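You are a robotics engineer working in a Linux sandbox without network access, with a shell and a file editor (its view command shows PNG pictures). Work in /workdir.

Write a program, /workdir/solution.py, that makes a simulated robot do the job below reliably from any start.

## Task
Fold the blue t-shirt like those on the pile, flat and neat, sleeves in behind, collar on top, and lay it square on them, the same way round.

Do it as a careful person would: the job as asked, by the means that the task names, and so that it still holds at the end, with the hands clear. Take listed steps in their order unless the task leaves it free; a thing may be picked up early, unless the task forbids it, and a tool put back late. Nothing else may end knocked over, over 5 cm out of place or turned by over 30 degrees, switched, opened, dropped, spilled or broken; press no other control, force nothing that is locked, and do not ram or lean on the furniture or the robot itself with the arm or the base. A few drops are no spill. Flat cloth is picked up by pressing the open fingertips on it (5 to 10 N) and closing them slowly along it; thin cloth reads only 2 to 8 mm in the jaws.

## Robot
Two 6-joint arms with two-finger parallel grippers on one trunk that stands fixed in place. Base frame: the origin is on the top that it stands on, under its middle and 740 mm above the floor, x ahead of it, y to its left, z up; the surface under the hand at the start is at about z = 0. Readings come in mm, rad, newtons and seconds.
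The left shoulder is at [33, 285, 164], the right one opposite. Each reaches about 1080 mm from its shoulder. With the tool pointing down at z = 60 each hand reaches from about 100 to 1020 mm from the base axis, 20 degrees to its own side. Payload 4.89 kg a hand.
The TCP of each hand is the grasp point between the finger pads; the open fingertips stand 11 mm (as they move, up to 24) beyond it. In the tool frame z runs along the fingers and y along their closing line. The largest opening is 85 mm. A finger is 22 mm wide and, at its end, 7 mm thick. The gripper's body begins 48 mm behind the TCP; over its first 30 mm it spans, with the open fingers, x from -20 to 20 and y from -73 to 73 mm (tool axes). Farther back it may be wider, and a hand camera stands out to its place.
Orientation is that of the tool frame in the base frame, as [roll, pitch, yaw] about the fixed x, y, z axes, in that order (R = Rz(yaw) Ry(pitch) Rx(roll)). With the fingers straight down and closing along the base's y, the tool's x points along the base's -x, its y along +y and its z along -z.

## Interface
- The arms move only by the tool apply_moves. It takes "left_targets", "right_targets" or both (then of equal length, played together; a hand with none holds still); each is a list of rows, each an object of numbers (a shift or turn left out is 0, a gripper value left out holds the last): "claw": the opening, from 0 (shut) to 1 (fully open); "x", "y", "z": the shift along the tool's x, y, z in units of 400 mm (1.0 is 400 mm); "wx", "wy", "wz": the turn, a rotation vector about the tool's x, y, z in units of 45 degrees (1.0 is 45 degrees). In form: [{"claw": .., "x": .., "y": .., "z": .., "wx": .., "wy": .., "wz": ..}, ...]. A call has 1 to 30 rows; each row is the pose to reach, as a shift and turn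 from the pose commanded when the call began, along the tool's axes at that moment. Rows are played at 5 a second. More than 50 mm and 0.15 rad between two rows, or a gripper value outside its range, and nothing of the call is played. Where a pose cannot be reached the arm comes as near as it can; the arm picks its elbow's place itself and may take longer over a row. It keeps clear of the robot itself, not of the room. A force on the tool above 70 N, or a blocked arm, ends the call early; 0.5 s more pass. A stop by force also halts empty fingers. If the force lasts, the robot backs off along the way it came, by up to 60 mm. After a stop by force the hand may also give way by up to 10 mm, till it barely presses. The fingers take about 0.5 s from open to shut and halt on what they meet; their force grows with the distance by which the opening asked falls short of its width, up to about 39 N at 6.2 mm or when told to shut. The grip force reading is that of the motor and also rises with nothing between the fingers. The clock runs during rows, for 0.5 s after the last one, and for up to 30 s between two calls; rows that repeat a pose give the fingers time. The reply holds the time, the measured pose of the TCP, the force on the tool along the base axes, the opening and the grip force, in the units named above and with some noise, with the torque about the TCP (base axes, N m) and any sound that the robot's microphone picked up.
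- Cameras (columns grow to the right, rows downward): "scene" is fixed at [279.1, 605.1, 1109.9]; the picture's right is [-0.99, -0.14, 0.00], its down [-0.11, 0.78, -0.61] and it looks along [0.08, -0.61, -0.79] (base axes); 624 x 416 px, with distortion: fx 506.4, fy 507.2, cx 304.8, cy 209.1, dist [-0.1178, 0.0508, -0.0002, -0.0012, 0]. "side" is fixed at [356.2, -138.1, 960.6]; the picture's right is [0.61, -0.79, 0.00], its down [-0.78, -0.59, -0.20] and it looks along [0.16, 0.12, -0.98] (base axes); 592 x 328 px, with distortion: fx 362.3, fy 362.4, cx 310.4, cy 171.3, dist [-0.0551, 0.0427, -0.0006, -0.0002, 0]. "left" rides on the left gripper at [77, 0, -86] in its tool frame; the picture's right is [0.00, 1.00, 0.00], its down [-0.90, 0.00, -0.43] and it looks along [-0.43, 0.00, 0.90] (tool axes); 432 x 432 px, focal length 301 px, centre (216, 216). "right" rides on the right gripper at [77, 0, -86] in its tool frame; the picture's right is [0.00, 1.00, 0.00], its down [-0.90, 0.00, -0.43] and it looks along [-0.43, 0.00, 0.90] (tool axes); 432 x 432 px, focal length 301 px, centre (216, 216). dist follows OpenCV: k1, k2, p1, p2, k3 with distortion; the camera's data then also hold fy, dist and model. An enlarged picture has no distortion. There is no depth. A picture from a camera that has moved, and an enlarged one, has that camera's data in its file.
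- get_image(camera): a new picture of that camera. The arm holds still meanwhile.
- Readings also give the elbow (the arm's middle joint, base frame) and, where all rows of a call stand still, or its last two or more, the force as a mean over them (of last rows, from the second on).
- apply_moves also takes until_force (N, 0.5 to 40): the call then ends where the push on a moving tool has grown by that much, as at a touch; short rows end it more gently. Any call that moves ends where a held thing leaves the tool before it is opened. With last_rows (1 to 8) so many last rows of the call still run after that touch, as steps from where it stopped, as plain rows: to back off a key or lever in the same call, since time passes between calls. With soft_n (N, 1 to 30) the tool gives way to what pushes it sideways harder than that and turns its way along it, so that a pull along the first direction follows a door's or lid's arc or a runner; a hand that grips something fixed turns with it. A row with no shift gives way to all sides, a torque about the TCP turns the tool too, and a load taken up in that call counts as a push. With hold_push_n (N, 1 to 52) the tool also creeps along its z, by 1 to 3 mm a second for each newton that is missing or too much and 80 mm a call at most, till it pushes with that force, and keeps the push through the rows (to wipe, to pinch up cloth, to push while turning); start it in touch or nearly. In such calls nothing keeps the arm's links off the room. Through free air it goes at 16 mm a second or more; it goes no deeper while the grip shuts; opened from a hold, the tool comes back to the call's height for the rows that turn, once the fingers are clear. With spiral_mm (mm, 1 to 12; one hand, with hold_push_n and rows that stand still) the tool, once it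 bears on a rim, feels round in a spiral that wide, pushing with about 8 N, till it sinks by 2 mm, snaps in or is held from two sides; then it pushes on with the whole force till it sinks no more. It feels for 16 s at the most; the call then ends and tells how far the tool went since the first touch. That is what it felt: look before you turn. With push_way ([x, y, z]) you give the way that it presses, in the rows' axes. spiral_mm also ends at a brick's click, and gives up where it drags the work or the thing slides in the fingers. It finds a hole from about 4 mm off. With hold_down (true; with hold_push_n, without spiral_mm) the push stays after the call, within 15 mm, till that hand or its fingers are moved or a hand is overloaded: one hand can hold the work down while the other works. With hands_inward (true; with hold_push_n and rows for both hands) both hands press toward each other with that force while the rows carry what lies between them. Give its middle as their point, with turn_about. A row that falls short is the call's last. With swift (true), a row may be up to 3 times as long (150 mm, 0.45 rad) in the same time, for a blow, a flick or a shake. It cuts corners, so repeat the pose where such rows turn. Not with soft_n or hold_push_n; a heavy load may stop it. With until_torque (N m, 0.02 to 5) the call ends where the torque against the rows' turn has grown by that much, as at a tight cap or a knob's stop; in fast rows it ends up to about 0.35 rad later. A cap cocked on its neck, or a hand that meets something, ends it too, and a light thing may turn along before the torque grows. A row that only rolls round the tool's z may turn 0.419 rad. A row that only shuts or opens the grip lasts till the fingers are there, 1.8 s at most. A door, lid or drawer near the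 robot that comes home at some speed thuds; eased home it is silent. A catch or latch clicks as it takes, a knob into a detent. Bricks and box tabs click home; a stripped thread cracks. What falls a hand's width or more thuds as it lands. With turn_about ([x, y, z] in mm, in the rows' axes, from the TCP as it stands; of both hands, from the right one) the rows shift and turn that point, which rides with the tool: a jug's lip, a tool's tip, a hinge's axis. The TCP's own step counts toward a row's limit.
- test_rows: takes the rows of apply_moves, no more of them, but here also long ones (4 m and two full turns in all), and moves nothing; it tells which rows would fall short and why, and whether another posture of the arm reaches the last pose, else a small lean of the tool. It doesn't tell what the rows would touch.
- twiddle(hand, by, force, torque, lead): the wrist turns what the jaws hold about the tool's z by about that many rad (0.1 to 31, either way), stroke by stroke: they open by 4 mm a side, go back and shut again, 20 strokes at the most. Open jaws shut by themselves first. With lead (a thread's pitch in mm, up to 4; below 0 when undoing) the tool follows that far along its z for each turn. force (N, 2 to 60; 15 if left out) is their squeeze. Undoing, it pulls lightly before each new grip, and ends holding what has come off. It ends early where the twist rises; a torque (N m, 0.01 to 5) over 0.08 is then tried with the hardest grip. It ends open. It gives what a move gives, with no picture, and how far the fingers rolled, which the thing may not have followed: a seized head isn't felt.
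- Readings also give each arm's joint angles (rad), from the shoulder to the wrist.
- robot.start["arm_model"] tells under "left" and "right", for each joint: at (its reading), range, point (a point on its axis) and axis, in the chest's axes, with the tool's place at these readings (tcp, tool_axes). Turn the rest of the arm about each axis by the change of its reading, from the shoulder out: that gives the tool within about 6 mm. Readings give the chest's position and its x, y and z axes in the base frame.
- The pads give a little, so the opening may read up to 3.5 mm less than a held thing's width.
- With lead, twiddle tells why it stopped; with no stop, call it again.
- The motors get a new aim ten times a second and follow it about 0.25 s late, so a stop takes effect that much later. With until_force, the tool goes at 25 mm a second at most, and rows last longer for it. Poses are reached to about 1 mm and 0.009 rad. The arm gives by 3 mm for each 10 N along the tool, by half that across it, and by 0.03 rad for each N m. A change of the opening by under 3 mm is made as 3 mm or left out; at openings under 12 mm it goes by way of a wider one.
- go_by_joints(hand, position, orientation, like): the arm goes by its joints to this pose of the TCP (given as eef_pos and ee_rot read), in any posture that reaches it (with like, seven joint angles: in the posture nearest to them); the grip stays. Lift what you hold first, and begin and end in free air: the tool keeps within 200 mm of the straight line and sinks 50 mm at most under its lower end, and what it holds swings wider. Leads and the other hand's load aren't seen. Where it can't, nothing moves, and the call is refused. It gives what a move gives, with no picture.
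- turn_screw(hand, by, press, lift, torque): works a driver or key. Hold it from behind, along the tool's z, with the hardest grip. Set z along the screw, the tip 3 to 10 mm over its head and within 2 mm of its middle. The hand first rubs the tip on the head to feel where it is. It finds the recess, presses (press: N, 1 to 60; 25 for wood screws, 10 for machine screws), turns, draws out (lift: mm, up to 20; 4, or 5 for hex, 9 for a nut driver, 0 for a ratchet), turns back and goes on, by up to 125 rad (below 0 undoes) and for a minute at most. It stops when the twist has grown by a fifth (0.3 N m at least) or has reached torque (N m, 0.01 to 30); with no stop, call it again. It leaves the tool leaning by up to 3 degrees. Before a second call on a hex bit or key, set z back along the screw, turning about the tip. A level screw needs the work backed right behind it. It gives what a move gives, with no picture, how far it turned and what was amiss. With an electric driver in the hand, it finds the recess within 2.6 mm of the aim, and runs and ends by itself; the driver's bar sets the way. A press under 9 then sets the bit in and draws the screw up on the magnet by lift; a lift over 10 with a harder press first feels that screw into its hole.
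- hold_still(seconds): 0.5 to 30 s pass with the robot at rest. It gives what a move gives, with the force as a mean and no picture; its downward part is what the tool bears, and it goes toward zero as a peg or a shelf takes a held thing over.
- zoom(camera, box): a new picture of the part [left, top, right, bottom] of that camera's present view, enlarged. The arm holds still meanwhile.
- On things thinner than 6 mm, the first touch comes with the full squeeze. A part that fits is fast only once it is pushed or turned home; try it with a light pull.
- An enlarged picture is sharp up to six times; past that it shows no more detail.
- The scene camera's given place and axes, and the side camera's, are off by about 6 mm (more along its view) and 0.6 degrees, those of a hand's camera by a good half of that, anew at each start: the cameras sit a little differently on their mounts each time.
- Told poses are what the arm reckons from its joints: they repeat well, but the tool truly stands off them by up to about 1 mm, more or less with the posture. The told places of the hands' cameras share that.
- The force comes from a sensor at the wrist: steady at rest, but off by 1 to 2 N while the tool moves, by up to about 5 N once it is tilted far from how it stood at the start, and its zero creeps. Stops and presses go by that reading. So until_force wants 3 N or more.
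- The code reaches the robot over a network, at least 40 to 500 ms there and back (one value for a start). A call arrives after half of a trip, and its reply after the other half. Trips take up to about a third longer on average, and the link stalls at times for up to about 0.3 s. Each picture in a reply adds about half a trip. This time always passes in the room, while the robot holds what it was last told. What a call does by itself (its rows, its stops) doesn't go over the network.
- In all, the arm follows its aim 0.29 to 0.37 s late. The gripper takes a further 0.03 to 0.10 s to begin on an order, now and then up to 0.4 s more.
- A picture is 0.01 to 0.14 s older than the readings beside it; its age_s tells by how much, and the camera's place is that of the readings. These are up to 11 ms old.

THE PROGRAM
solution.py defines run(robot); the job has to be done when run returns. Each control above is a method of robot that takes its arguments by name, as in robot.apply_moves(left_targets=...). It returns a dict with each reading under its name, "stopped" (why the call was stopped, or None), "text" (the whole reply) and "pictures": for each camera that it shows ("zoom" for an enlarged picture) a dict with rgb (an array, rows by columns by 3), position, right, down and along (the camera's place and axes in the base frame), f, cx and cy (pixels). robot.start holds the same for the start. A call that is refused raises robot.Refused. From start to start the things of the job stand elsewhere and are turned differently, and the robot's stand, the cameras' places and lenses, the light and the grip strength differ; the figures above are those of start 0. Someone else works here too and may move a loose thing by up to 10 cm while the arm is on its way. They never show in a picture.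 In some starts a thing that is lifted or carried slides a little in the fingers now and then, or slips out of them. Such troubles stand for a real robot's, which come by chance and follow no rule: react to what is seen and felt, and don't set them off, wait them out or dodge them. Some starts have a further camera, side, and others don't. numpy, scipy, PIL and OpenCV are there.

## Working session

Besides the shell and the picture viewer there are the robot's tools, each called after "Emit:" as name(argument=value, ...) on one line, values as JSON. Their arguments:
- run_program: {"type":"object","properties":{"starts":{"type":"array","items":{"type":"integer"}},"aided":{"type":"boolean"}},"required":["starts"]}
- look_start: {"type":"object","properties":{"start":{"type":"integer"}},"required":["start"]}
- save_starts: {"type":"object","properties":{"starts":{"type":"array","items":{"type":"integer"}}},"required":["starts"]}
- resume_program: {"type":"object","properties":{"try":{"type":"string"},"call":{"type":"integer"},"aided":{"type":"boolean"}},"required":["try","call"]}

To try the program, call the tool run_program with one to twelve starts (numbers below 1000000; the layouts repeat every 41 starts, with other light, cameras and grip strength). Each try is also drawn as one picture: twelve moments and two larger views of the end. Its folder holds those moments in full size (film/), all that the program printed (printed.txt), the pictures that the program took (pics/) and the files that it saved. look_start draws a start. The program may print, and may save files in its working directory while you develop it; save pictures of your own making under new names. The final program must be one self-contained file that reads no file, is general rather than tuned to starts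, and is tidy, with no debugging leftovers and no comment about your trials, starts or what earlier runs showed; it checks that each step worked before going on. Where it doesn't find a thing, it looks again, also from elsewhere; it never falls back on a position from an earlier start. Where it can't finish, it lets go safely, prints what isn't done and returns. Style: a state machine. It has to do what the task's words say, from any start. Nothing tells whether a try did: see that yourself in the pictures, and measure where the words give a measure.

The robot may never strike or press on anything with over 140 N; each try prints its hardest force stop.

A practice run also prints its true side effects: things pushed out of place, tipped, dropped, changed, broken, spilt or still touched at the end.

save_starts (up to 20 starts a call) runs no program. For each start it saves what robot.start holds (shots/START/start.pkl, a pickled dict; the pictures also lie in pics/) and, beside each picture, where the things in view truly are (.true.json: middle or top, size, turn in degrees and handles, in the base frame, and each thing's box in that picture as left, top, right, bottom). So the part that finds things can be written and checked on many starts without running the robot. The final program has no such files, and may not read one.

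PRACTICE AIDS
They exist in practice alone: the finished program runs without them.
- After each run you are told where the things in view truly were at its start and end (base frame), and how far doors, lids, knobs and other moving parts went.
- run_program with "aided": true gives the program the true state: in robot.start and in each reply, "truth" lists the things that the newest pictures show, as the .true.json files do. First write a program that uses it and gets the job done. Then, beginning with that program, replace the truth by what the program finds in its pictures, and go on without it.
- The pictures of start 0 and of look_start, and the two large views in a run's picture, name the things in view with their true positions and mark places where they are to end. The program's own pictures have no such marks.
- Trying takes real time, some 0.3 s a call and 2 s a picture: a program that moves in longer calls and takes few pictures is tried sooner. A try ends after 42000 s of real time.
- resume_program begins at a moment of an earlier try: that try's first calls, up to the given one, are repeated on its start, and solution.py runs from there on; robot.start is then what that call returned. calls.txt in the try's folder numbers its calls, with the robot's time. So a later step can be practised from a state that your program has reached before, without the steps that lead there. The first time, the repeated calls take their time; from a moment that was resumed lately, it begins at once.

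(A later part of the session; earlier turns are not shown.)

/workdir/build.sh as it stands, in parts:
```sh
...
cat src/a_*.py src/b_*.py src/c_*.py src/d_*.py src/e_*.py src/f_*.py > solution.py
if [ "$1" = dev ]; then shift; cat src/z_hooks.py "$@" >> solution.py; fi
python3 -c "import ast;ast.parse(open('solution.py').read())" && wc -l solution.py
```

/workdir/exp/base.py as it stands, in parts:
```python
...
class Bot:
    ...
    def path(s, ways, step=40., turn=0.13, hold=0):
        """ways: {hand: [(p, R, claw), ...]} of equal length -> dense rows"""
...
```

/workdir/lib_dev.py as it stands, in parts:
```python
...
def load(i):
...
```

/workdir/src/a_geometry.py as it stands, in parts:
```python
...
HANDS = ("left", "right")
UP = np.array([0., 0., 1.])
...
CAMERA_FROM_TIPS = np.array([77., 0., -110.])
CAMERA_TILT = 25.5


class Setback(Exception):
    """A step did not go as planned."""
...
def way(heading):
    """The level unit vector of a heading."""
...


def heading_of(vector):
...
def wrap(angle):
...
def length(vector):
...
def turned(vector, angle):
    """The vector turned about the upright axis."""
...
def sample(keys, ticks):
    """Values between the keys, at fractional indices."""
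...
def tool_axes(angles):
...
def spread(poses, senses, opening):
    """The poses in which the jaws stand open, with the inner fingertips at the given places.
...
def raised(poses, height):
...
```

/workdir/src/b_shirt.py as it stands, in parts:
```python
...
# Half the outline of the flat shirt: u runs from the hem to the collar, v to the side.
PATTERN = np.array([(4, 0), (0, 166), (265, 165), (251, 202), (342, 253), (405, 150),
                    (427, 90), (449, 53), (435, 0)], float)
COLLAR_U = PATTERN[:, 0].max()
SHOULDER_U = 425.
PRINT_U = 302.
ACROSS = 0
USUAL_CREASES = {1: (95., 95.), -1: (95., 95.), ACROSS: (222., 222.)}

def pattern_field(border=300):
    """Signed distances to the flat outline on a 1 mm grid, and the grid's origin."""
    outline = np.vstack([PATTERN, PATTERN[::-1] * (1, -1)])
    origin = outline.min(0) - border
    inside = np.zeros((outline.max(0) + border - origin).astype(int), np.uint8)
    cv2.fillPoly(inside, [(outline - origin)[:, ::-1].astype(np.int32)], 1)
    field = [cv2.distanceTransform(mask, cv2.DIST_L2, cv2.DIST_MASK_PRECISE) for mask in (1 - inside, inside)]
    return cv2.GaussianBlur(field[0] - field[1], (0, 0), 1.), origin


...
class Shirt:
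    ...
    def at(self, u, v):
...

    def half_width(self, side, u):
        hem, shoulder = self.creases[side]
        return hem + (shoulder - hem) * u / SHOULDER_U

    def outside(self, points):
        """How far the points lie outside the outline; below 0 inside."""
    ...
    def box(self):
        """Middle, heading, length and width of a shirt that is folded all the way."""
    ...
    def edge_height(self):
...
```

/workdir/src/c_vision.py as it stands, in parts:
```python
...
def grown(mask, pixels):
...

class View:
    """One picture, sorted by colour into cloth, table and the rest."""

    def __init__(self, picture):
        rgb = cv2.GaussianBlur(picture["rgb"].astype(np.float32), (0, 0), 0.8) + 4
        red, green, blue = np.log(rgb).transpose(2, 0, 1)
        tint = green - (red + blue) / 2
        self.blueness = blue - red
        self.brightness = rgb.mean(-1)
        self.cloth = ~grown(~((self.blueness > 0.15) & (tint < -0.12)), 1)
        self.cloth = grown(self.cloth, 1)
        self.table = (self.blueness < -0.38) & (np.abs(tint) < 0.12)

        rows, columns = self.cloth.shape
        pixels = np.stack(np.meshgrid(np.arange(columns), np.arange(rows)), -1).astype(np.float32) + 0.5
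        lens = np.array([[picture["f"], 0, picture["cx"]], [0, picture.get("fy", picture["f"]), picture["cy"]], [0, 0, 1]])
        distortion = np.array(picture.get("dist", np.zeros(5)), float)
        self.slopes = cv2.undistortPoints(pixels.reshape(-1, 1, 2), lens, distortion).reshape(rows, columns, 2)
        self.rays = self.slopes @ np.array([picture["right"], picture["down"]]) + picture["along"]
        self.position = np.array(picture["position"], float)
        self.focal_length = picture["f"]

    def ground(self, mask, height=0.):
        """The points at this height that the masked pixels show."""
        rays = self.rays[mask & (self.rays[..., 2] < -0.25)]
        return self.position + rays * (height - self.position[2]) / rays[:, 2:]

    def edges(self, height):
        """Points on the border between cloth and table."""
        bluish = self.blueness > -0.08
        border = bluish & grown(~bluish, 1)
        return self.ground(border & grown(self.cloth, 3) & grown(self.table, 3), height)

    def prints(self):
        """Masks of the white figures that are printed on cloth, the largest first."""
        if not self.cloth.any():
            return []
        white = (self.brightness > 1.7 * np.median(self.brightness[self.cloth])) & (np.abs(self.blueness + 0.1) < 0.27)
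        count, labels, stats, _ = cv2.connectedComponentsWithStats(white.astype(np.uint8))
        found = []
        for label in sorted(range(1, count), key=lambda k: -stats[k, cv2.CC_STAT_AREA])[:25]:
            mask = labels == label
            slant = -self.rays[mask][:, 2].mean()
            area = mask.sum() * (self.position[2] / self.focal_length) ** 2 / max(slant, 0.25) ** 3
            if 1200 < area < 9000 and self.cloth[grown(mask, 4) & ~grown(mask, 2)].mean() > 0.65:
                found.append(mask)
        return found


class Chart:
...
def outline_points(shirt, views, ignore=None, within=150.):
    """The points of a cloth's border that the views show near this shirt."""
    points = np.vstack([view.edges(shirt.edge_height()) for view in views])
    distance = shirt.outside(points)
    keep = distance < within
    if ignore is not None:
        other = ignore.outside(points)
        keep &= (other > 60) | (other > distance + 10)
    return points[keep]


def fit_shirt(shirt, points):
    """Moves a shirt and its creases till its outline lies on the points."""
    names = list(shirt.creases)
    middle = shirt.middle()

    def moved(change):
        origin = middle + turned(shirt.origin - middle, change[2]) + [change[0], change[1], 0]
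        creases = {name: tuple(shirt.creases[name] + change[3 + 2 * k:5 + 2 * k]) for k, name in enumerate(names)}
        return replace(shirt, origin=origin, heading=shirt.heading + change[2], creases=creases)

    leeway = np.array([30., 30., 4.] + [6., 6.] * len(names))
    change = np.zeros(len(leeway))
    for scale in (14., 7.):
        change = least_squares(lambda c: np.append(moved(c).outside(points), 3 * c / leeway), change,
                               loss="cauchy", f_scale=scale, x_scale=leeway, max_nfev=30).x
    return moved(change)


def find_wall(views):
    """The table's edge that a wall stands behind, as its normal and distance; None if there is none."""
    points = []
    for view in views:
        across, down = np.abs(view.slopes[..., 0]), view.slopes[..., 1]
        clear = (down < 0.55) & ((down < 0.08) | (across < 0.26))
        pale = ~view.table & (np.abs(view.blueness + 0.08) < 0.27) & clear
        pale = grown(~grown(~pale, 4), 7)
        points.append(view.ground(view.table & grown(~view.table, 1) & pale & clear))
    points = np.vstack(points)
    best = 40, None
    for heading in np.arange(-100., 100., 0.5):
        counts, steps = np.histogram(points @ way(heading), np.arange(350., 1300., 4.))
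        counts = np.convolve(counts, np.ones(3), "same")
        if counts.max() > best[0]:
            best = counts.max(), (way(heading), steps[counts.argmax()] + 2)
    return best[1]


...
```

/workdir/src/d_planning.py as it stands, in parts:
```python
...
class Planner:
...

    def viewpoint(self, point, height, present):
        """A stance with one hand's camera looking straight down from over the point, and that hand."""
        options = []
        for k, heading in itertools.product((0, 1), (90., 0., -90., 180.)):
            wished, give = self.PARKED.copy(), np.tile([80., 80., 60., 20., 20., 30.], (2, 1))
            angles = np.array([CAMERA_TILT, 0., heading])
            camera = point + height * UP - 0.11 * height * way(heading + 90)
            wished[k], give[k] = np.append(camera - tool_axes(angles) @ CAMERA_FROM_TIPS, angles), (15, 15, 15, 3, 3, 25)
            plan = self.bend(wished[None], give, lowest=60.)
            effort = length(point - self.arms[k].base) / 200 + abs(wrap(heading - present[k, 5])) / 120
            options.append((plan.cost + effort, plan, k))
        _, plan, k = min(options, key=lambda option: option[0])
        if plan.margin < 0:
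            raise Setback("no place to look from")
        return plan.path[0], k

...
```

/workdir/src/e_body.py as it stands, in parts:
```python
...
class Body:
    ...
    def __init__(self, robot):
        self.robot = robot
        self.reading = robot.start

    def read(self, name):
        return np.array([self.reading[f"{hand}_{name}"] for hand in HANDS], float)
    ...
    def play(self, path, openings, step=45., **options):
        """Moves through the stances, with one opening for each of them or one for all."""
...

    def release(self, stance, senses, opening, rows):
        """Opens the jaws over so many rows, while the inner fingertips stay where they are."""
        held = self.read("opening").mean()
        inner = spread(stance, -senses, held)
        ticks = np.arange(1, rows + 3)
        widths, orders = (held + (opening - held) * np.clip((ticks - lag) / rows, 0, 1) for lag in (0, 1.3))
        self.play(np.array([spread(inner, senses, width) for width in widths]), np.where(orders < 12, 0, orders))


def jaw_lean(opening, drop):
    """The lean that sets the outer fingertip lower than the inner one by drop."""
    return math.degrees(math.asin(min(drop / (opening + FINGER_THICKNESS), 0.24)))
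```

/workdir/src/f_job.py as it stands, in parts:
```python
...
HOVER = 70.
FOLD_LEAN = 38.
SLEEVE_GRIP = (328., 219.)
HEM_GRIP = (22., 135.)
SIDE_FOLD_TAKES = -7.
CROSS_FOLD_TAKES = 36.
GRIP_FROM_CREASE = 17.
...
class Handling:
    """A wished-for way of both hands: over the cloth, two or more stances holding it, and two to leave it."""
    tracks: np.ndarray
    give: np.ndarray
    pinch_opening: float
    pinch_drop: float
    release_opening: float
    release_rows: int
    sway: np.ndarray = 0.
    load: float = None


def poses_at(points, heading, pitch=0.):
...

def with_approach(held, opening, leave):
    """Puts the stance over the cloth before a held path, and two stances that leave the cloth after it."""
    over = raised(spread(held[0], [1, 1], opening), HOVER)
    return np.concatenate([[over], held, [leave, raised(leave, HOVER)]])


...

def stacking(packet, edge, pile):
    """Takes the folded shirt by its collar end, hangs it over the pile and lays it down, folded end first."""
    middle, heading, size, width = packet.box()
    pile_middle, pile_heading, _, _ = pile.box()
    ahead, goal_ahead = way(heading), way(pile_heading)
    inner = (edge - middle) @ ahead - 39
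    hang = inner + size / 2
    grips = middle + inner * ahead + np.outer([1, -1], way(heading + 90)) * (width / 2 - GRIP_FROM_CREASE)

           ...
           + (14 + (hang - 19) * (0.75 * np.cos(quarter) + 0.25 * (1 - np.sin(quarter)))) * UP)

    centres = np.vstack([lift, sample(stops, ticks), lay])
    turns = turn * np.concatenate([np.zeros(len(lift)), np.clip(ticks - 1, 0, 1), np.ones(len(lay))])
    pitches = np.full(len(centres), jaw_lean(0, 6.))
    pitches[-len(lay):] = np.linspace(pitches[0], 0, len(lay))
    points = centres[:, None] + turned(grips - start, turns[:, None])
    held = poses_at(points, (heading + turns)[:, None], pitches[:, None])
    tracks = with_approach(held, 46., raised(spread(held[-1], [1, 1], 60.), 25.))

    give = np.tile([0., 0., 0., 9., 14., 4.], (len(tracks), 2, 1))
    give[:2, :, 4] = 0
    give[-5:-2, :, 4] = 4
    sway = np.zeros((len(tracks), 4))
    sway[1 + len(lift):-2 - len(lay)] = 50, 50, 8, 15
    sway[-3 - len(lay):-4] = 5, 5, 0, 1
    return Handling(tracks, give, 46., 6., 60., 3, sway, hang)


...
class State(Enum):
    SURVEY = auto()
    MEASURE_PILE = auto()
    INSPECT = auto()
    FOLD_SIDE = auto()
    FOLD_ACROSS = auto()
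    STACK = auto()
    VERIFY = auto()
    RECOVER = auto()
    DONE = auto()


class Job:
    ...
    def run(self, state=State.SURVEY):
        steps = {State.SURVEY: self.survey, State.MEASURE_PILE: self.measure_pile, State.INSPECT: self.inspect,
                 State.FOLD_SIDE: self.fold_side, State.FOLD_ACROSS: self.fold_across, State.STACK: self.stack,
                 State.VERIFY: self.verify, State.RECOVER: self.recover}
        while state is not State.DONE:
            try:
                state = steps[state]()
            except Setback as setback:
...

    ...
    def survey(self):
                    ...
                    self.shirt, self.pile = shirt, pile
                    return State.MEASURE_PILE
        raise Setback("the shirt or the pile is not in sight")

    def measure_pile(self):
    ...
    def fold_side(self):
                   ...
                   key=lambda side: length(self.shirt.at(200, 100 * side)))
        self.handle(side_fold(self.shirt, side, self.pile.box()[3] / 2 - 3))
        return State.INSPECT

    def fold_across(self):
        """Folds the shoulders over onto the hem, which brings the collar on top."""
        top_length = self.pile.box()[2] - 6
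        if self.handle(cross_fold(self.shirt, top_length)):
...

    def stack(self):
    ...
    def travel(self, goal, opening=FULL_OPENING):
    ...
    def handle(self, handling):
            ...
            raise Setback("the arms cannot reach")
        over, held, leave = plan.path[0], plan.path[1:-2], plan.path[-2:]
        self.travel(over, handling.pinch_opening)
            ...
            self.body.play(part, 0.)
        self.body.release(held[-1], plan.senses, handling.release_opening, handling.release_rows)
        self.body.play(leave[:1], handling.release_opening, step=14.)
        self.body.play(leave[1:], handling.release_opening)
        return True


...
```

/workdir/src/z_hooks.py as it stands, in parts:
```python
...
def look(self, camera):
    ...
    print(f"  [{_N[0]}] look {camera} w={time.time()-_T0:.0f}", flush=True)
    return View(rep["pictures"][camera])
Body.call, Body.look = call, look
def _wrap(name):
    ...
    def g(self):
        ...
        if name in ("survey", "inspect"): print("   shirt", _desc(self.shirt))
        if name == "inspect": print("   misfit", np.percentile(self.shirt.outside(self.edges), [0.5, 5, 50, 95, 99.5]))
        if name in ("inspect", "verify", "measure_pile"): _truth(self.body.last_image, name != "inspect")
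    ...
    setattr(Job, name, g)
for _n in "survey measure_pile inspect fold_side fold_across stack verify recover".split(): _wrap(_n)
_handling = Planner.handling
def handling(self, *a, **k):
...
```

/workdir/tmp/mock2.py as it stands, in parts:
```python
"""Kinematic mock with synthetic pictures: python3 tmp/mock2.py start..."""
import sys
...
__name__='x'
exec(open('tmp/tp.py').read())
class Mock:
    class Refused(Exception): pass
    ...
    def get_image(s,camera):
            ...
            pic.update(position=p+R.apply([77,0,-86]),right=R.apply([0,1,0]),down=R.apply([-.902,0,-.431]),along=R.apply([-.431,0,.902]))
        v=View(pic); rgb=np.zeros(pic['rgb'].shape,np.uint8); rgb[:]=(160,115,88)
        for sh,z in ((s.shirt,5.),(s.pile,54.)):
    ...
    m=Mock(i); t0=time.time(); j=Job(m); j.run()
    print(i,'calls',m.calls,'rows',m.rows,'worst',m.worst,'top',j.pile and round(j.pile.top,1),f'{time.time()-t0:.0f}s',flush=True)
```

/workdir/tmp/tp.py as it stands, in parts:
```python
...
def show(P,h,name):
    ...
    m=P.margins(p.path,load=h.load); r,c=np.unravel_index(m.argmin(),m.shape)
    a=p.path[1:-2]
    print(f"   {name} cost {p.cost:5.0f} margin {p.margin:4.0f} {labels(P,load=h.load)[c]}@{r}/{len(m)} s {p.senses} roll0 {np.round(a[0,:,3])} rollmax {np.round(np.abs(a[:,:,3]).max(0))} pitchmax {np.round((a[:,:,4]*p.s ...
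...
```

```bash
cd /workdir && python3 - <<'E'
import re
def sub(path,old,new,count=1):
    s=open(path).read(); assert old in s,(path,old); open(path,'w').write(s.replace(old,new,count))
sub('src/b_shirt.py','''PATTERN = np.array([(4, 0), (0, 166), (265, 165), (251, 202), (342, 253), (405, 150),
                    (427, 90), (449, 53), (435, 0)], float)''','''PATTERN = np.array([(0, 0), (0, 166), (264, 166), (247, 205), (337, 261), (349, 252), (385, 193), (406, 153),
                    (425, 104), (440, 67), (452, 54), (440, 33), (435, 0)], float)''')
sub('src/b_shirt.py','''    return cv2.GaussianBlur(field[0] - field[1], (0, 0), 1.), origin''','''    return cv2.GaussianBlur(field[0] - field[1] + inside, (0, 0), 1.), origin''')
sub('src/b_shirt.py',"ACROSS: (222., 222.)}","ACROSS: (226., 226.)}")
sub('src/b_shirt.py',"PRINT_U = 302.","PRINT_U = 304.")

s=open('src/c_vision.py').read()
a=s.index('class View:'); b=s.index('    def prints(self):')
s=s[:a]+'''class View:
    """One picture, sorted by colour into cloth, table and the rest.

    mount is how far the camera sits off its told place: a shift and a turn, in its own axes.
    """

    def __init__(self, picture, mount=np.zeros(6)):
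        rgb = cv2.GaussianBlur(picture["rgb"].astype(np.float32), (0, 0), 0.8) + 4
        red, green, blue = np.log(rgb).transpose(2, 0, 1)
        tint = green - (red + blue) / 2
        self.blueness = blue - red
        self.brightness = rgb.mean(-1)
        self.cloth = opened((self.blueness > 0.15) & (tint < -0.12), 1)
        self.table = (self.blueness < -0.38) & (np.abs(tint) < 0.12)
        bluish = self.blueness > -0.08
        self.border = grown(bluish, 1) & grown(~bluish, 1) & grown(self.cloth, 3) & grown(self.table, 3)

        rows, columns = self.cloth.shape
        pixels = np.stack(np.meshgrid(np.arange(columns), np.arange(rows)), -1).astype(np.float32) + 0.5
        lens = np.array([[picture["f"], 0, picture["cx"]], [0, picture.get("fy", picture["f"]), picture["cy"]], [0, 0, 1]])
        distortion = np.array(picture.get("dist", np.zeros(5)), float)
        slopes = cv2.undistortPoints(pixels.reshape(-1, 1, 2), lens, distortion).reshape(rows, columns, 2)
        self.sights = np.dstack([slopes, np.ones((rows, columns))])
        self.focal_length = picture["f"]
        self.told = np.array(picture["position"], float), np.array([picture[axis] for axis in ("right", "down", "along")], float)
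        self.position, self.axes = self.camera(mount)

    def camera(self, mount):
        position, axes = self.told
        return position + mount[:3] @ axes, Rotation.from_rotvec(-mount[3:], degrees=True).as_matrix() @ axes

    def ground(self, mask, height=0.):
        """The points at this height that the masked pixels show."""
        rays = self.sights[mask] @ self.axes
        return cast(self.position, rays[rays[:, 2] < -0.25], height)

'''+s[b:]
s=s.replace('''class View:''','''def opened(mask, pixels):
    return grown(~grown(~mask, pixels), pixels)


def cast(position, rays, height):
    return position + rays * (height - position[2]) / rays[:, 2:]


class View:''',1)
s=s.replace("slant = -self.rays[mask][:, 2].mean()","slant = -self.sights[mask].mean(0) @ self.axes[:, 2]")
s=s.replace("view.edges(shirt.edge_height())","view.ground(view.border, shirt.edge_height())")
s=s.replace("across, down = np.abs(view.slopes[..., 0]), view.slopes[..., 1]","across, down = np.abs(view.sights[..., 0]), view.sights[..., 1]")
s=s.replace("pale = grown(~grown(~pale, 4), 7)","pale = grown(opened(pale, 4), 3)")
s=s.replace('''def find_wall(views):''','''def fit_mounts(shirt, views):
    """How the hands' cameras sit, from their views (hand, view) of the flat shirt; None if these disagree."""
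    height, middle = shirt.edge_height(), shirt.middle()
    sights = []
    for _, view in views:
        border = view.sights[view.border]
        sights.append(border[np.abs(shirt.outside(cast(view.position, border @ view.axes, height))) < 35][::3])

    def misfits(change):
        placed = shirt.moved(change[12:], middle)
        cameras = [view.camera(change[6 * k:6 * k + 6]) for k, view in views]
        return [placed.outside(cast(position, border @ axes, height)) for (position, axes), border in zip(cameras, sights)]

    leeway = np.array([4., 4., 4., 0.4, 0.4, 0.4] * 2 + [30., 30., 4.])
    change = np.zeros(len(leeway))
    for scale in (10., 2.):
        change = least_squares(lambda c: np.concatenate(misfits(c) + [2 * c / leeway]), change,
                               loss="soft_l1", f_scale=scale, x_scale=leeway, max_nfev=30).x
    if all(len(misfit) > 60 and np.median(np.abs(misfit)) < 2 for misfit in misfits(change)):
        return change[:12].reshape(2, 6)
    return None


def find_wall(views):''')
s=s.replace('''        origin = middle + turned(shirt.origin - middle, change[2]) + [change[0], change[1], 0]
''','')
s=s.replace("return replace(shirt, origin=origin, heading=shirt.heading + change[2], creases=creases)","return replace(shirt.moved(change[:3], middle), creases=creases)")
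s=s.replace("for scale in (14., 7.):","for scale in (14., 5.):")
open('src/c_vision.py','w').write(s)
sub('src/b_shirt.py','''    def half_width(self''','''    def moved(self, change, pivot):
        """The shirt shifted by x and y and turned about the pivot."""
        x, y, turn = change
        return replace(self, origin=pivot + turned(self.origin - pivot, turn) + (x, y, 0), heading=self.heading + turn)

    def half_width(self''')

sub('src/d_planning.py','''    def viewpoint(self, point, height, present):''','''    def viewpoint(self, point, height, present, hands=(0, 1), headings=VIEW_HEADINGS, leeway=15.):''')
sub('src/d_planning.py','itertools.product((0, 1), (90., 0., -90., 180.))','itertools.product(hands, headings)')
sub('src/d_planning.py','''            wished[k], give[k] = np.append(camera - tool_axes(angles) @ CAMERA_FROM_TIPS, angles), (15, 15, 15, 3, 3, 25)
''','''            wished[k] = np.append(camera - tool_axes(angles) @ CAMERA_FROM_TIPS, angles)
            give[k] = leeway, leeway, 15, 3, 3, 15
''')
sub('src/a_geometry.py','CAMERA_TILT = 25.5\n','CAMERA_TILT = 25.5\nVIEW_HEADINGS = (90., 0., -90., 180.)\n')

sub('src/e_body.py','''        self.reading = robot.start
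''','''        self.reading = robot.start
        self.mounts = {}
''')
sub('src/e_body.py','''["pictures"][camera])''','''["pictures"][camera], self.mounts.get(camera, np.zeros(6)))''')
s=open('src/e_body.py').read()
a=s.index('    def release(self'); b=s.index('def jaw_lean')
s=s[:a]+'''    def release(self, opened_stance, opening, rows):
        """Opens the jaws over so many rows, on the way to a stance."""
        start, held = self.stance(), self.read("opening").mean()
        start[:, 5] = opened_stance[:, 5] + wrap(start[:, 5] - opened_stance[:, 5])
        ticks = np.arange(1, rows + 3)
        orders = held + (opening - held) * np.clip((ticks - 1.3) / rows, 0, 1)
        self.play(sample(np.array([start, opened_stance]), np.minimum(ticks / rows, 1)), np.where(orders < 12, 0, orders))


'''+s[b:]
open('src/e_body.py','w').write(s)

sub('src/f_job.py','''SLEEVE_GRIP = (328., 219.)
HEM_GRIP = (22., 135.)
SIDE_FOLD_TAKES = -7.
''','''SWEEP_LEAN = 8.
SIDE_GRIPS = ((326., 224., 14.), (22., 136., 5.))     # u, v, and how far short of its mirror image it is laid
''')
sub('src/f_job.py','over the cloth, two or more stances holding it, and two to leave it.','a stance over the cloth, those that hold it, and three that leave it.')
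s=open('src/f_job.py').read()
a=s.index('def with_approach'); b=s.index('def stacking')
s=s[:a]+'''def with_approach(held, opening, let_go, drawn_off):
    """Puts the stance over the cloth before a held path, and those that leave the cloth after it."""
    over = raised(spread(held[0], [1, 1], opening), HOVER)
    return np.concatenate([[over], held, [let_go, drawn_off, raised(drawn_off, HOVER)]])


def fold_over(grips, ends, heading, sweep):
    """Takes the cloth at the grips and lays it over to the ends; heading points to the edge that is taken.

    As the jaws open they come upright, and the outer fingers sweep the curled edge out flat.
    """
    opening = 34.
    span = length(ends - grips)[:, None]
    angles = np.linspace(0, math.pi, int(span.max() / 25) + 8)[:, None, None]
    points = grips + 3 * UP + (ends - grips - 3 * UP) * (1 - np.cos(angles)) / 2 + 0.375 * span * np.sin(angles) * UP
    held = poses_at(points, heading, -FOLD_LEAN * angles[..., 0] / math.pi)
    let_go = spread(poses_at(ends + 4 * UP + 6 * way(heading), heading, -SWEEP_LEAN), [-1, -1], opening)
    if VARIANT["release"] == 0:
        let_go = spread(held[-1], [1, 1], 36.)
    drawn_off = let_go - np.append(sweep * way(heading), [0, 0, 0])
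    tracks = with_approach(held, opening, let_go, drawn_off)
    give = np.tile([0., 0., 0., 9., 6., 4.], (len(tracks), 2, 1))
    give[:2, :, 4] = 0
    give[-3:-1, :, 4] = 2
    give[-1, :, :3] = 15
    return Handling(tracks, give, opening, 0., opening, 5)


def side_fold(shirt, side, half_width):
    grips = np.array([shirt.at(u, side * v) for u, v, _ in SIDE_GRIPS])
    ends = np.array([shirt.at(u, side * (2 * half_width - v + short)) for u, v, short in SIDE_GRIPS])
    return fold_over(grips, ends + np.outer([14. + 6 * len(shirt.creases), 12.], UP), shirt.heading + 90 * side, 60.)


def cross_fold(shirt, top_length):
    grip_u = 403.
    end_u = 2 * (COLLAR_U - top_length) - grip_u - CROSS_FOLD_TAKES
    half = np.mean([shirt.half_width(side, grip_u) for side in (1, -1)]) - GRIP_FROM_CREASE
    grips, ends = (np.array([shirt.at(u, (shirt.half_width(1, u) - shirt.half_width(-1, u)) / 2 + side * half)
                             for side in (1, -1)]) for u in (grip_u, end_u))
    return fold_over(grips, ends + 22 * UP, heading_of(grips[0] - ends[0]), 60.)


'''+s[b:]
s=s.replace("tracks = with_approach(held, 46., raised(spread(held[-1], [1, 1], 60.), 25.))","let_go = spread(held[-1], [1, 1], 60.)\n    tracks = with_approach(held, 46., let_go, raised(let_go, 25.))")
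s=s.replace('''    give[-5:-2, :, 4] = 4
    sway = np.zeros((len(tracks), 4))
    sway[1 + len(lift):-2 - len(lay)] = 50, 50, 8, 15
    sway[-3 - len(lay):-4] = 5, 5, 0, 1
''','''    give[-6:-2, :, 4] = 4
    sway = np.zeros((len(tracks), 4))
    sway[1 + len(lift):-3 - len(lay)] = 50, 50, 8, 15
    sway[-4 - len(lay):-5] = 5, 5, 0, 1
''')
s=s.replace("plan.path[0], plan.path[1:-2], plan.path[-2:]","plan.path[0], plan.path[1:-3], plan.path[-3:]")
s=s.replace('''        self.body.release(held[-1], plan.senses, handling.release_opening, handling.release_rows)
        self.body.play(leave[:1], handling.release_opening, step=14.)
        self.body.play(leave[1:], handling.release_opening)
''','''        self.body.release(leave[0], handling.release_opening, handling.release_rows)
        self.body.play(leave[1:2], handling.release_opening, step=14.)
        self.body.play(leave[2:], handling.release_opening)
''')
s=s.replace("    MEASURE_PILE = auto()","    CALIBRATE = auto()\n    MEASURE_PILE = auto()")
s=s.replace('''{State.SURVEY: self.survey, State.MEASURE_PILE: self.measure_pile, State.INSPECT: self.inspect,
                 State.FOLD_SIDE: self.fold_side, State.FOLD_ACROSS: self.fold_across, State.STACK: self.stack,
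                 State.VERIFY: self.verify, State.RECOVER: self.recover}''','''{State.SURVEY: self.survey, State.CALIBRATE: self.calibrate, State.MEASURE_PILE: self.measure_pile,
                 State.INSPECT: self.inspect, State.FOLD_SIDE: self.fold_side, State.FOLD_ACROSS: self.fold_across,
                 State.STACK: self.stack, State.VERIFY: self.verify, State.RECOVER: self.recover}''')
s=s.replace('''                    return State.MEASURE_PILE
        raise Setback("the shirt or the pile is not in sight")
''','''                    return State.MEASURE_PILE if self.body.mounts or self.handlings or self.setbacks > 1 else State.CALIBRATE
        raise Setback("the shirt or the pile is not in sight")

    def calibrate(self):
        """Learns how the hands' cameras sit, from two views of the flat shirt with each."""
        views = []
        for k, arm in enumerate(self.planner.arms):
            point = self.shirt.middle() + 80 * way(heading_of(arm.base - self.shirt.middle()))
            headings = VIEW_HEADINGS
            for height in (480., 330.):
                stance, _ = self.planner.viewpoint(point, height, self.body.stance(), [k], headings, 50.)
                self.travel(stance)
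                views.append((k, self.body.look(HANDS[k])))
                headings = [heading for heading in VIEW_HEADINGS if abs(wrap(heading - stance[k, 5])) > 70]
        mounts = fit_mounts(self.shirt, views)
        if mounts is None:
            raise Setback("the views of the shirt disagree")
        self.body.mounts = dict(zip(HANDS, mounts))
        return State.MEASURE_PILE
''')
s=s.replace("self.pile.box()[3] / 2 - 3","self.pile.box()[3] / 2 + 1").replace("self.pile.box()[2] - 6","self.pile.box()[2] - 2")
open('src/f_job.py','w').write(s)

sub('src/z_hooks.py','return View(rep["pictures"][camera])','return View(rep["pictures"][camera], self.mounts.get(camera, np.zeros(6)))')
sub('src/z_hooks.py','"survey measure_pile','"survey calibrate measure_pile')
sub('src/z_hooks.py','''        if name == "inspect": print("   misfit"''','''        if name == "calibrate": print("   mounts", {h: np.round(m, 2).tolist() for h, m in self.body.mounts.items()})
        if name == "inspect": print("   misfit"''')
open('src/z_hooks.py','a').write('''VARIANT = {}
_run = run
def run(robot):
    key = int(round(robot.start["left_eef_pos"][0] * 10))
    VARIANT.update(choose(key)); print("VARIANT", VARIANT)
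    _run(robot)
''')
open('src/y_variant.py','w').write('def choose(key): return dict(release=int(key % 3 != 0))\n')
s=open('tmp/mock2.py').read()
s=s.replace("v=View(pic); rgb","v=View(pic,np.array([3,-4,5,.3,-.4,.5])); v.rays=v.sights@v.axes; v.slopes=v.sights; rgb").replace("class Mock:","VARIANT=dict(release=1)\nclass Mock:").replace("'top',j.pile","j.body.mounts.get('left',np.zeros(1)).round(1),j.body.mounts.get('right',np.zeros(1)).round(1),'top',j.pile")
open('tmp/mock2.py','w').write(s)
s=open('tmp/tp.py').read().replace('NAMES=','VARIANT=dict(release=1)\nNAMES=',1).replace('p.path[1:-2]','p.path[1:-3]').replace('*335','*338')
open('tmp/tp.py','w').write(s)
E
python3 tmp/mock2.py 0 1 11 32 7 22 23 2 4 5 6 8 9; python3 - <<'E'
import sys; sys.path.insert(0,'/workdir')
import os; os.chdir('/workdir')
from lib_dev import load
print({i:int(round(load(i)[0]['left_eef_pos'][0]*10))%3 for i in range(41)})
E
```

```text
The shirt lies folded on the pile.
0 calls 83 rows 599 worst (6, 'Ltwist', 54) [ 2.6 -3.8  8.   0.3 -0.3  0.4] [ 3.3 -4.3  8.   0.3 -0.4  0.4] top 59.0 7s
The shirt lies folded on the pile.
1 calls 80 rows 521 worst (5, 'Rfloor:knuckle', 57) [ 2.8 -4.1  8.   0.3 -0.4  0.4] [ 3.  -4.   8.   0.3 -0.4  0.4] top 59.1 6s
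The shirt lies folded on the pile.
11 calls 83 rows 537 worst (-31, 'Lwall:w1', 1) [ 2.8 -4.1  8.   0.3 -0.4  0.4] [ 2.7 -4.3  8.1  0.3 -0.4  0.4] top 58.7 7s
The shirt lies folded on the pile.
32 calls 82 rows 554 worst (-14, 'Rself:finger-shoulder', 76) [ 2.8 -3.8  8.   0.3 -0.4  0.5] [ 2.8 -4.   8.   0.3 -0.4  0.5] top 58.8 7s
The shirt lies folded on the pile.
7 calls 88 rows 562 worst (-17, 'Rwall:w1', 1) [ 3.  -4.3  8.   0.3 -0.4  0.5] [ 2.5 -4.1  8.2  0.3 -0.3  0.5] top 58.7 9s
The shirt lies folded on the pile.
22 calls 81 rows 498 worst (0, 'Lwall:knuckle', 23) [ 2.6 -4.   8.   0.3 -0.3  0.4] [ 3.  -4.   8.   0.3 -0.4  0.4] top 59.0 7s
The shirt lies folded on the pile.
23 calls 83 rows 553 worst (-34, 'Lwall:w1', 1) [ 2.8 -4.1  8.   0.3 -0.4  0.5] [ 2.6 -4.1  8.1  0.3 -0.3  0.5] top 58.8 8s
The shirt lies folded on the pile.
2 calls 82 rows 549 worst (6, 'pair:w2-w3', 53) [ 2.8 -3.9  7.9  0.3 -0.4  0.4] [ 3.1 -4.2  8.   0.3 -0.4  0.4] top 58.9 7s
The shirt lies folded on the pile.
4 calls 83 rows 612 worst (3, 'Ltwist', 54) [ 2.8 -4.   8.   0.3 -0.4  0.5] [ 2.9 -4.2  8.   0.3 -0.4  0.5] top 58.9 7s
The shirt lies folded on the pile.
5 calls 82 rows 576 worst (6, 'pair:w2-w3', 50) [ 2.7 -3.7  8.   0.3 -0.4  0.4] [ 3.2 -4.2  8.   0.3 -0.4  0.4] top 58.8 7s
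The shirt lies folded on the pile.
6 calls 83 rows 603 worst (3, 'Ltwist', 54) [ 2.8 -3.9  8.   0.3 -0.4  0.4] [ 3.3 -4.1  8.   0.3 -0.4  0.4] top 59.0 7s
The shirt lies folded on the pile.
8 calls 80 rows 532 worst (7, 'pair:w2-w3', 71) [ 2.8 -3.9  8.   0.3 -0.4  0.4] [ 3.2 -4.3  8.   0.3 -0.4  0.4] top 59.0 7s
The shirt lies folded on the pile.
9 calls 83 rows 593 worst (5, 'Rfloor:knuckle', 59) [ 2.8 -3.8  8.   0.3 -0.4  0.4] [ 3.  -4.2  7.9  0.3 -0.4  0.4] top 59.1 6s
{0: 1, 1: 2, 2: 0, 3: 1, 4: 2, 5: 2, 6: 0, 7: 0, 8: 2, 9: 0, 10: 0, 11: 1, 12: 2, 13: 2, 14: 1, 15: 0, 16: 2, 17: 0, 18: 0, 19: 2, 20: 0, 21: 0, 22: 1, 23: 0, 24: 2, 25: 0, 26: 0, 27: 1, 28: 0, 29: 0, 30: 2, 31: 0, 32: 0, 33: 0, 34: 1, 35: 1, 36: 2, 37: 0, 38: 2, 39: 2, 40: 1}
```

```bash
cd /workdir && ls -la . src tmp runs | head -120 && cat build.sh && wc -l src/*
```

```text
.:
total 100
drwxr-xr-x  9 agent agent  4096 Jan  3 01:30 .
drwxr-xr-x 22 root  root   4096 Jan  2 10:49 ..
-rwxr-xr-x  1 agent agent   319 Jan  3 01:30 build.sh
drwxr-xr-x  2 agent agent  4096 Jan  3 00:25 exp
-rw-r--r--  1 agent agent  2328 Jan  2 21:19 lib_dev.py
drwxr-xr-x  2 agent agent  4096 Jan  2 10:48 pics
drwxr-xr-x 19 agent agent  4096 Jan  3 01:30 runs
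drwxr-xr-x 52 agent agent  4096 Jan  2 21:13 shots
-rwxr-xr-x  1 agent agent   284 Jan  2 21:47 show.sh
-rw-r--r--  1 agent agent 49094 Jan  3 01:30 solution.py
drwxr-xr-x  2 agent agent  4096 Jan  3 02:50 src
drwxr-xr-x  3 agent agent  4096 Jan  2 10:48 start0
drwxr-xr-x  2 agent agent  4096 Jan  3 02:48 tmp
-rw-r--r--  1 agent agent   801 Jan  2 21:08 tools_montage.py

runs:
total 76
drwxr-xr-x 19 agent agent 4096 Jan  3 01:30 .
drwxr-xr-x  9 agent agent 4096 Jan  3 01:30 ..
drwxr-xr-x  3 agent agent 4096 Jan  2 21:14 004_start19
drwxr-xr-x  4 agent agent 4096 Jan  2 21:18 005_start0
drwxr-xr-x  4 agent agent 4096 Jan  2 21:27 006_start0
drwxr-xr-x  4 agent agent 4096 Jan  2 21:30 007_start0
drwxr-xr-x  4 agent agent 4096 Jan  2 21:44 008_start0
drwxr-xr-x  4 agent agent 4096 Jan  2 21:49 009_start0
drwxr-xr-x  4 agent agent 4096 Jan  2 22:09 010_start0
drwxr-xr-x  4 agent agent 4096 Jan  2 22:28 011_start0
drwxr-xr-x  4 agent agent 4096 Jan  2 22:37 012_start0
drwxr-xr-x  4 agent agent 4096 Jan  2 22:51 013_start0
drwxr-xr-x  4 agent agent 4096 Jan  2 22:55 014_start0
drwxr-xr-x  4 agent agent 4096 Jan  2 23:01 015_start0
drwxr-xr-x  4 agent agent 4096 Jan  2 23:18 016_start0
drwxr-xr-x  4 agent agent 4096 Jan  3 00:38 017_start0
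drwxr-xr-x  4 agent agent 4096 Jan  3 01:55 018_start1
drwxr-xr-x  4 agent agent 4096 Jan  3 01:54 018_start11
drwxr-xr-x  4 agent agent 4096 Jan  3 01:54 018_start3

src:
total 72
drwxr-xr-x 2 agent agent  4096 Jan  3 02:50 .
drwxr-xr-x 9 agent agent  4096 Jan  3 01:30 ..
-rw-r--r-- 1 agent agent  3748 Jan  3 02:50 a_geometry.py
-rw-r--r-- 1 agent agent  3643 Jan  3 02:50 b_shirt.py
-rw-r--r-- 1 agent agent  9689 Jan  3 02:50 c_vision.py
-rw-r--r-- 1 agent agent 11495 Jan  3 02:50 d_planning.py
-rw-r--r-- 1 agent agent  4720 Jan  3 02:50 e_body.py
-rw-r--r-- 1 agent agent 16022 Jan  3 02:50 f_job.py
-rw-r--r-- 1 agent agent    56 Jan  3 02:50 y_variant.py
-rw-r--r-- 1 agent agent  3335 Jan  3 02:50 z_hooks.py

tmp:
total 3252
drwxr-xr-x 2 agent agent    4096 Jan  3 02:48 .
drwxr-xr-x 9 agent agent    4096 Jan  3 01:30 ..
-rw-r--r-- 1 agent agent  316058 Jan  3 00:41 a.png
-rw-r--r-- 1 agent agent    2724 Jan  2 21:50 an.py
-rw-r--r-- 1 agent agent   88930 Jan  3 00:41 b.png
-rw-r--r-- 1 agent agent  327875 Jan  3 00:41 c.png
-rw-r--r-- 1 agent agent    1689 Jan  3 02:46 cal.py
-rw-r--r-- 1 agent agent     674 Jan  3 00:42 col.py
-rw-r--r-- 1 agent agent     911 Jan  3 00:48 fing.py
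-rw-r--r-- 1 agent agent     626 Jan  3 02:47 flat.py
-rw-r--r-- 1 agent agent 1299014 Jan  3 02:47 m1.png
-rw-r--r-- 1 agent agent 1186896 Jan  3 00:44 m2.png
-rw-r--r-- 1 agent agent    1130 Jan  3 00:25 mock.py
-rw-r--r-- 1 agent agent    3331 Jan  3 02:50 mock2.py
-rw-r--r-- 1 agent agent    1940 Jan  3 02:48 pat.py
-rw-r--r-- 1 agent agent    1756 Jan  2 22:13 pl.py
-rw-r--r-- 1 agent agent    1032 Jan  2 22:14 pl2.py
-rw-r--r-- 1 agent agent    2094 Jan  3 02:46 stages.py
-rw-r--r-- 1 agent agent    1129 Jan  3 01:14 tf.py
-rw-r--r-- 1 agent agent    2784 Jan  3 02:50 tp.py
-rw-r--r-- 1 agent agent   26095 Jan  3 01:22 tp.txt
-rw-r--r-- 1 agent agent    1337 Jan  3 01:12 tv.py
-rw-r--r-- 1 agent agent    1013 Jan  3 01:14 vis.py
#!/bin/bash
# build.sh [dev] [extra files]: assembles solution.py
cd /workdir
cat src/a_*.py src/b_*.py src/c_*.py src/d_*.py src/e_*.py src/f_*.py > solution.py
if [ "$1" = dev ]; then shift; cat src/z_hooks.py "$@" >> solution.py; fi
python3 -c "import ast;ast.parse(open('solution.py').read())" && wc -l solution.py
  112 src/a_geometry.py
   88 src/b_shirt.py
  201 src/c_vision.py
  204 src/d_planning.py
   94 src/e_body.py
  333 src/f_job.py
    1 src/y_variant.py
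   63 src/z_hooks.py
 1096 total
```

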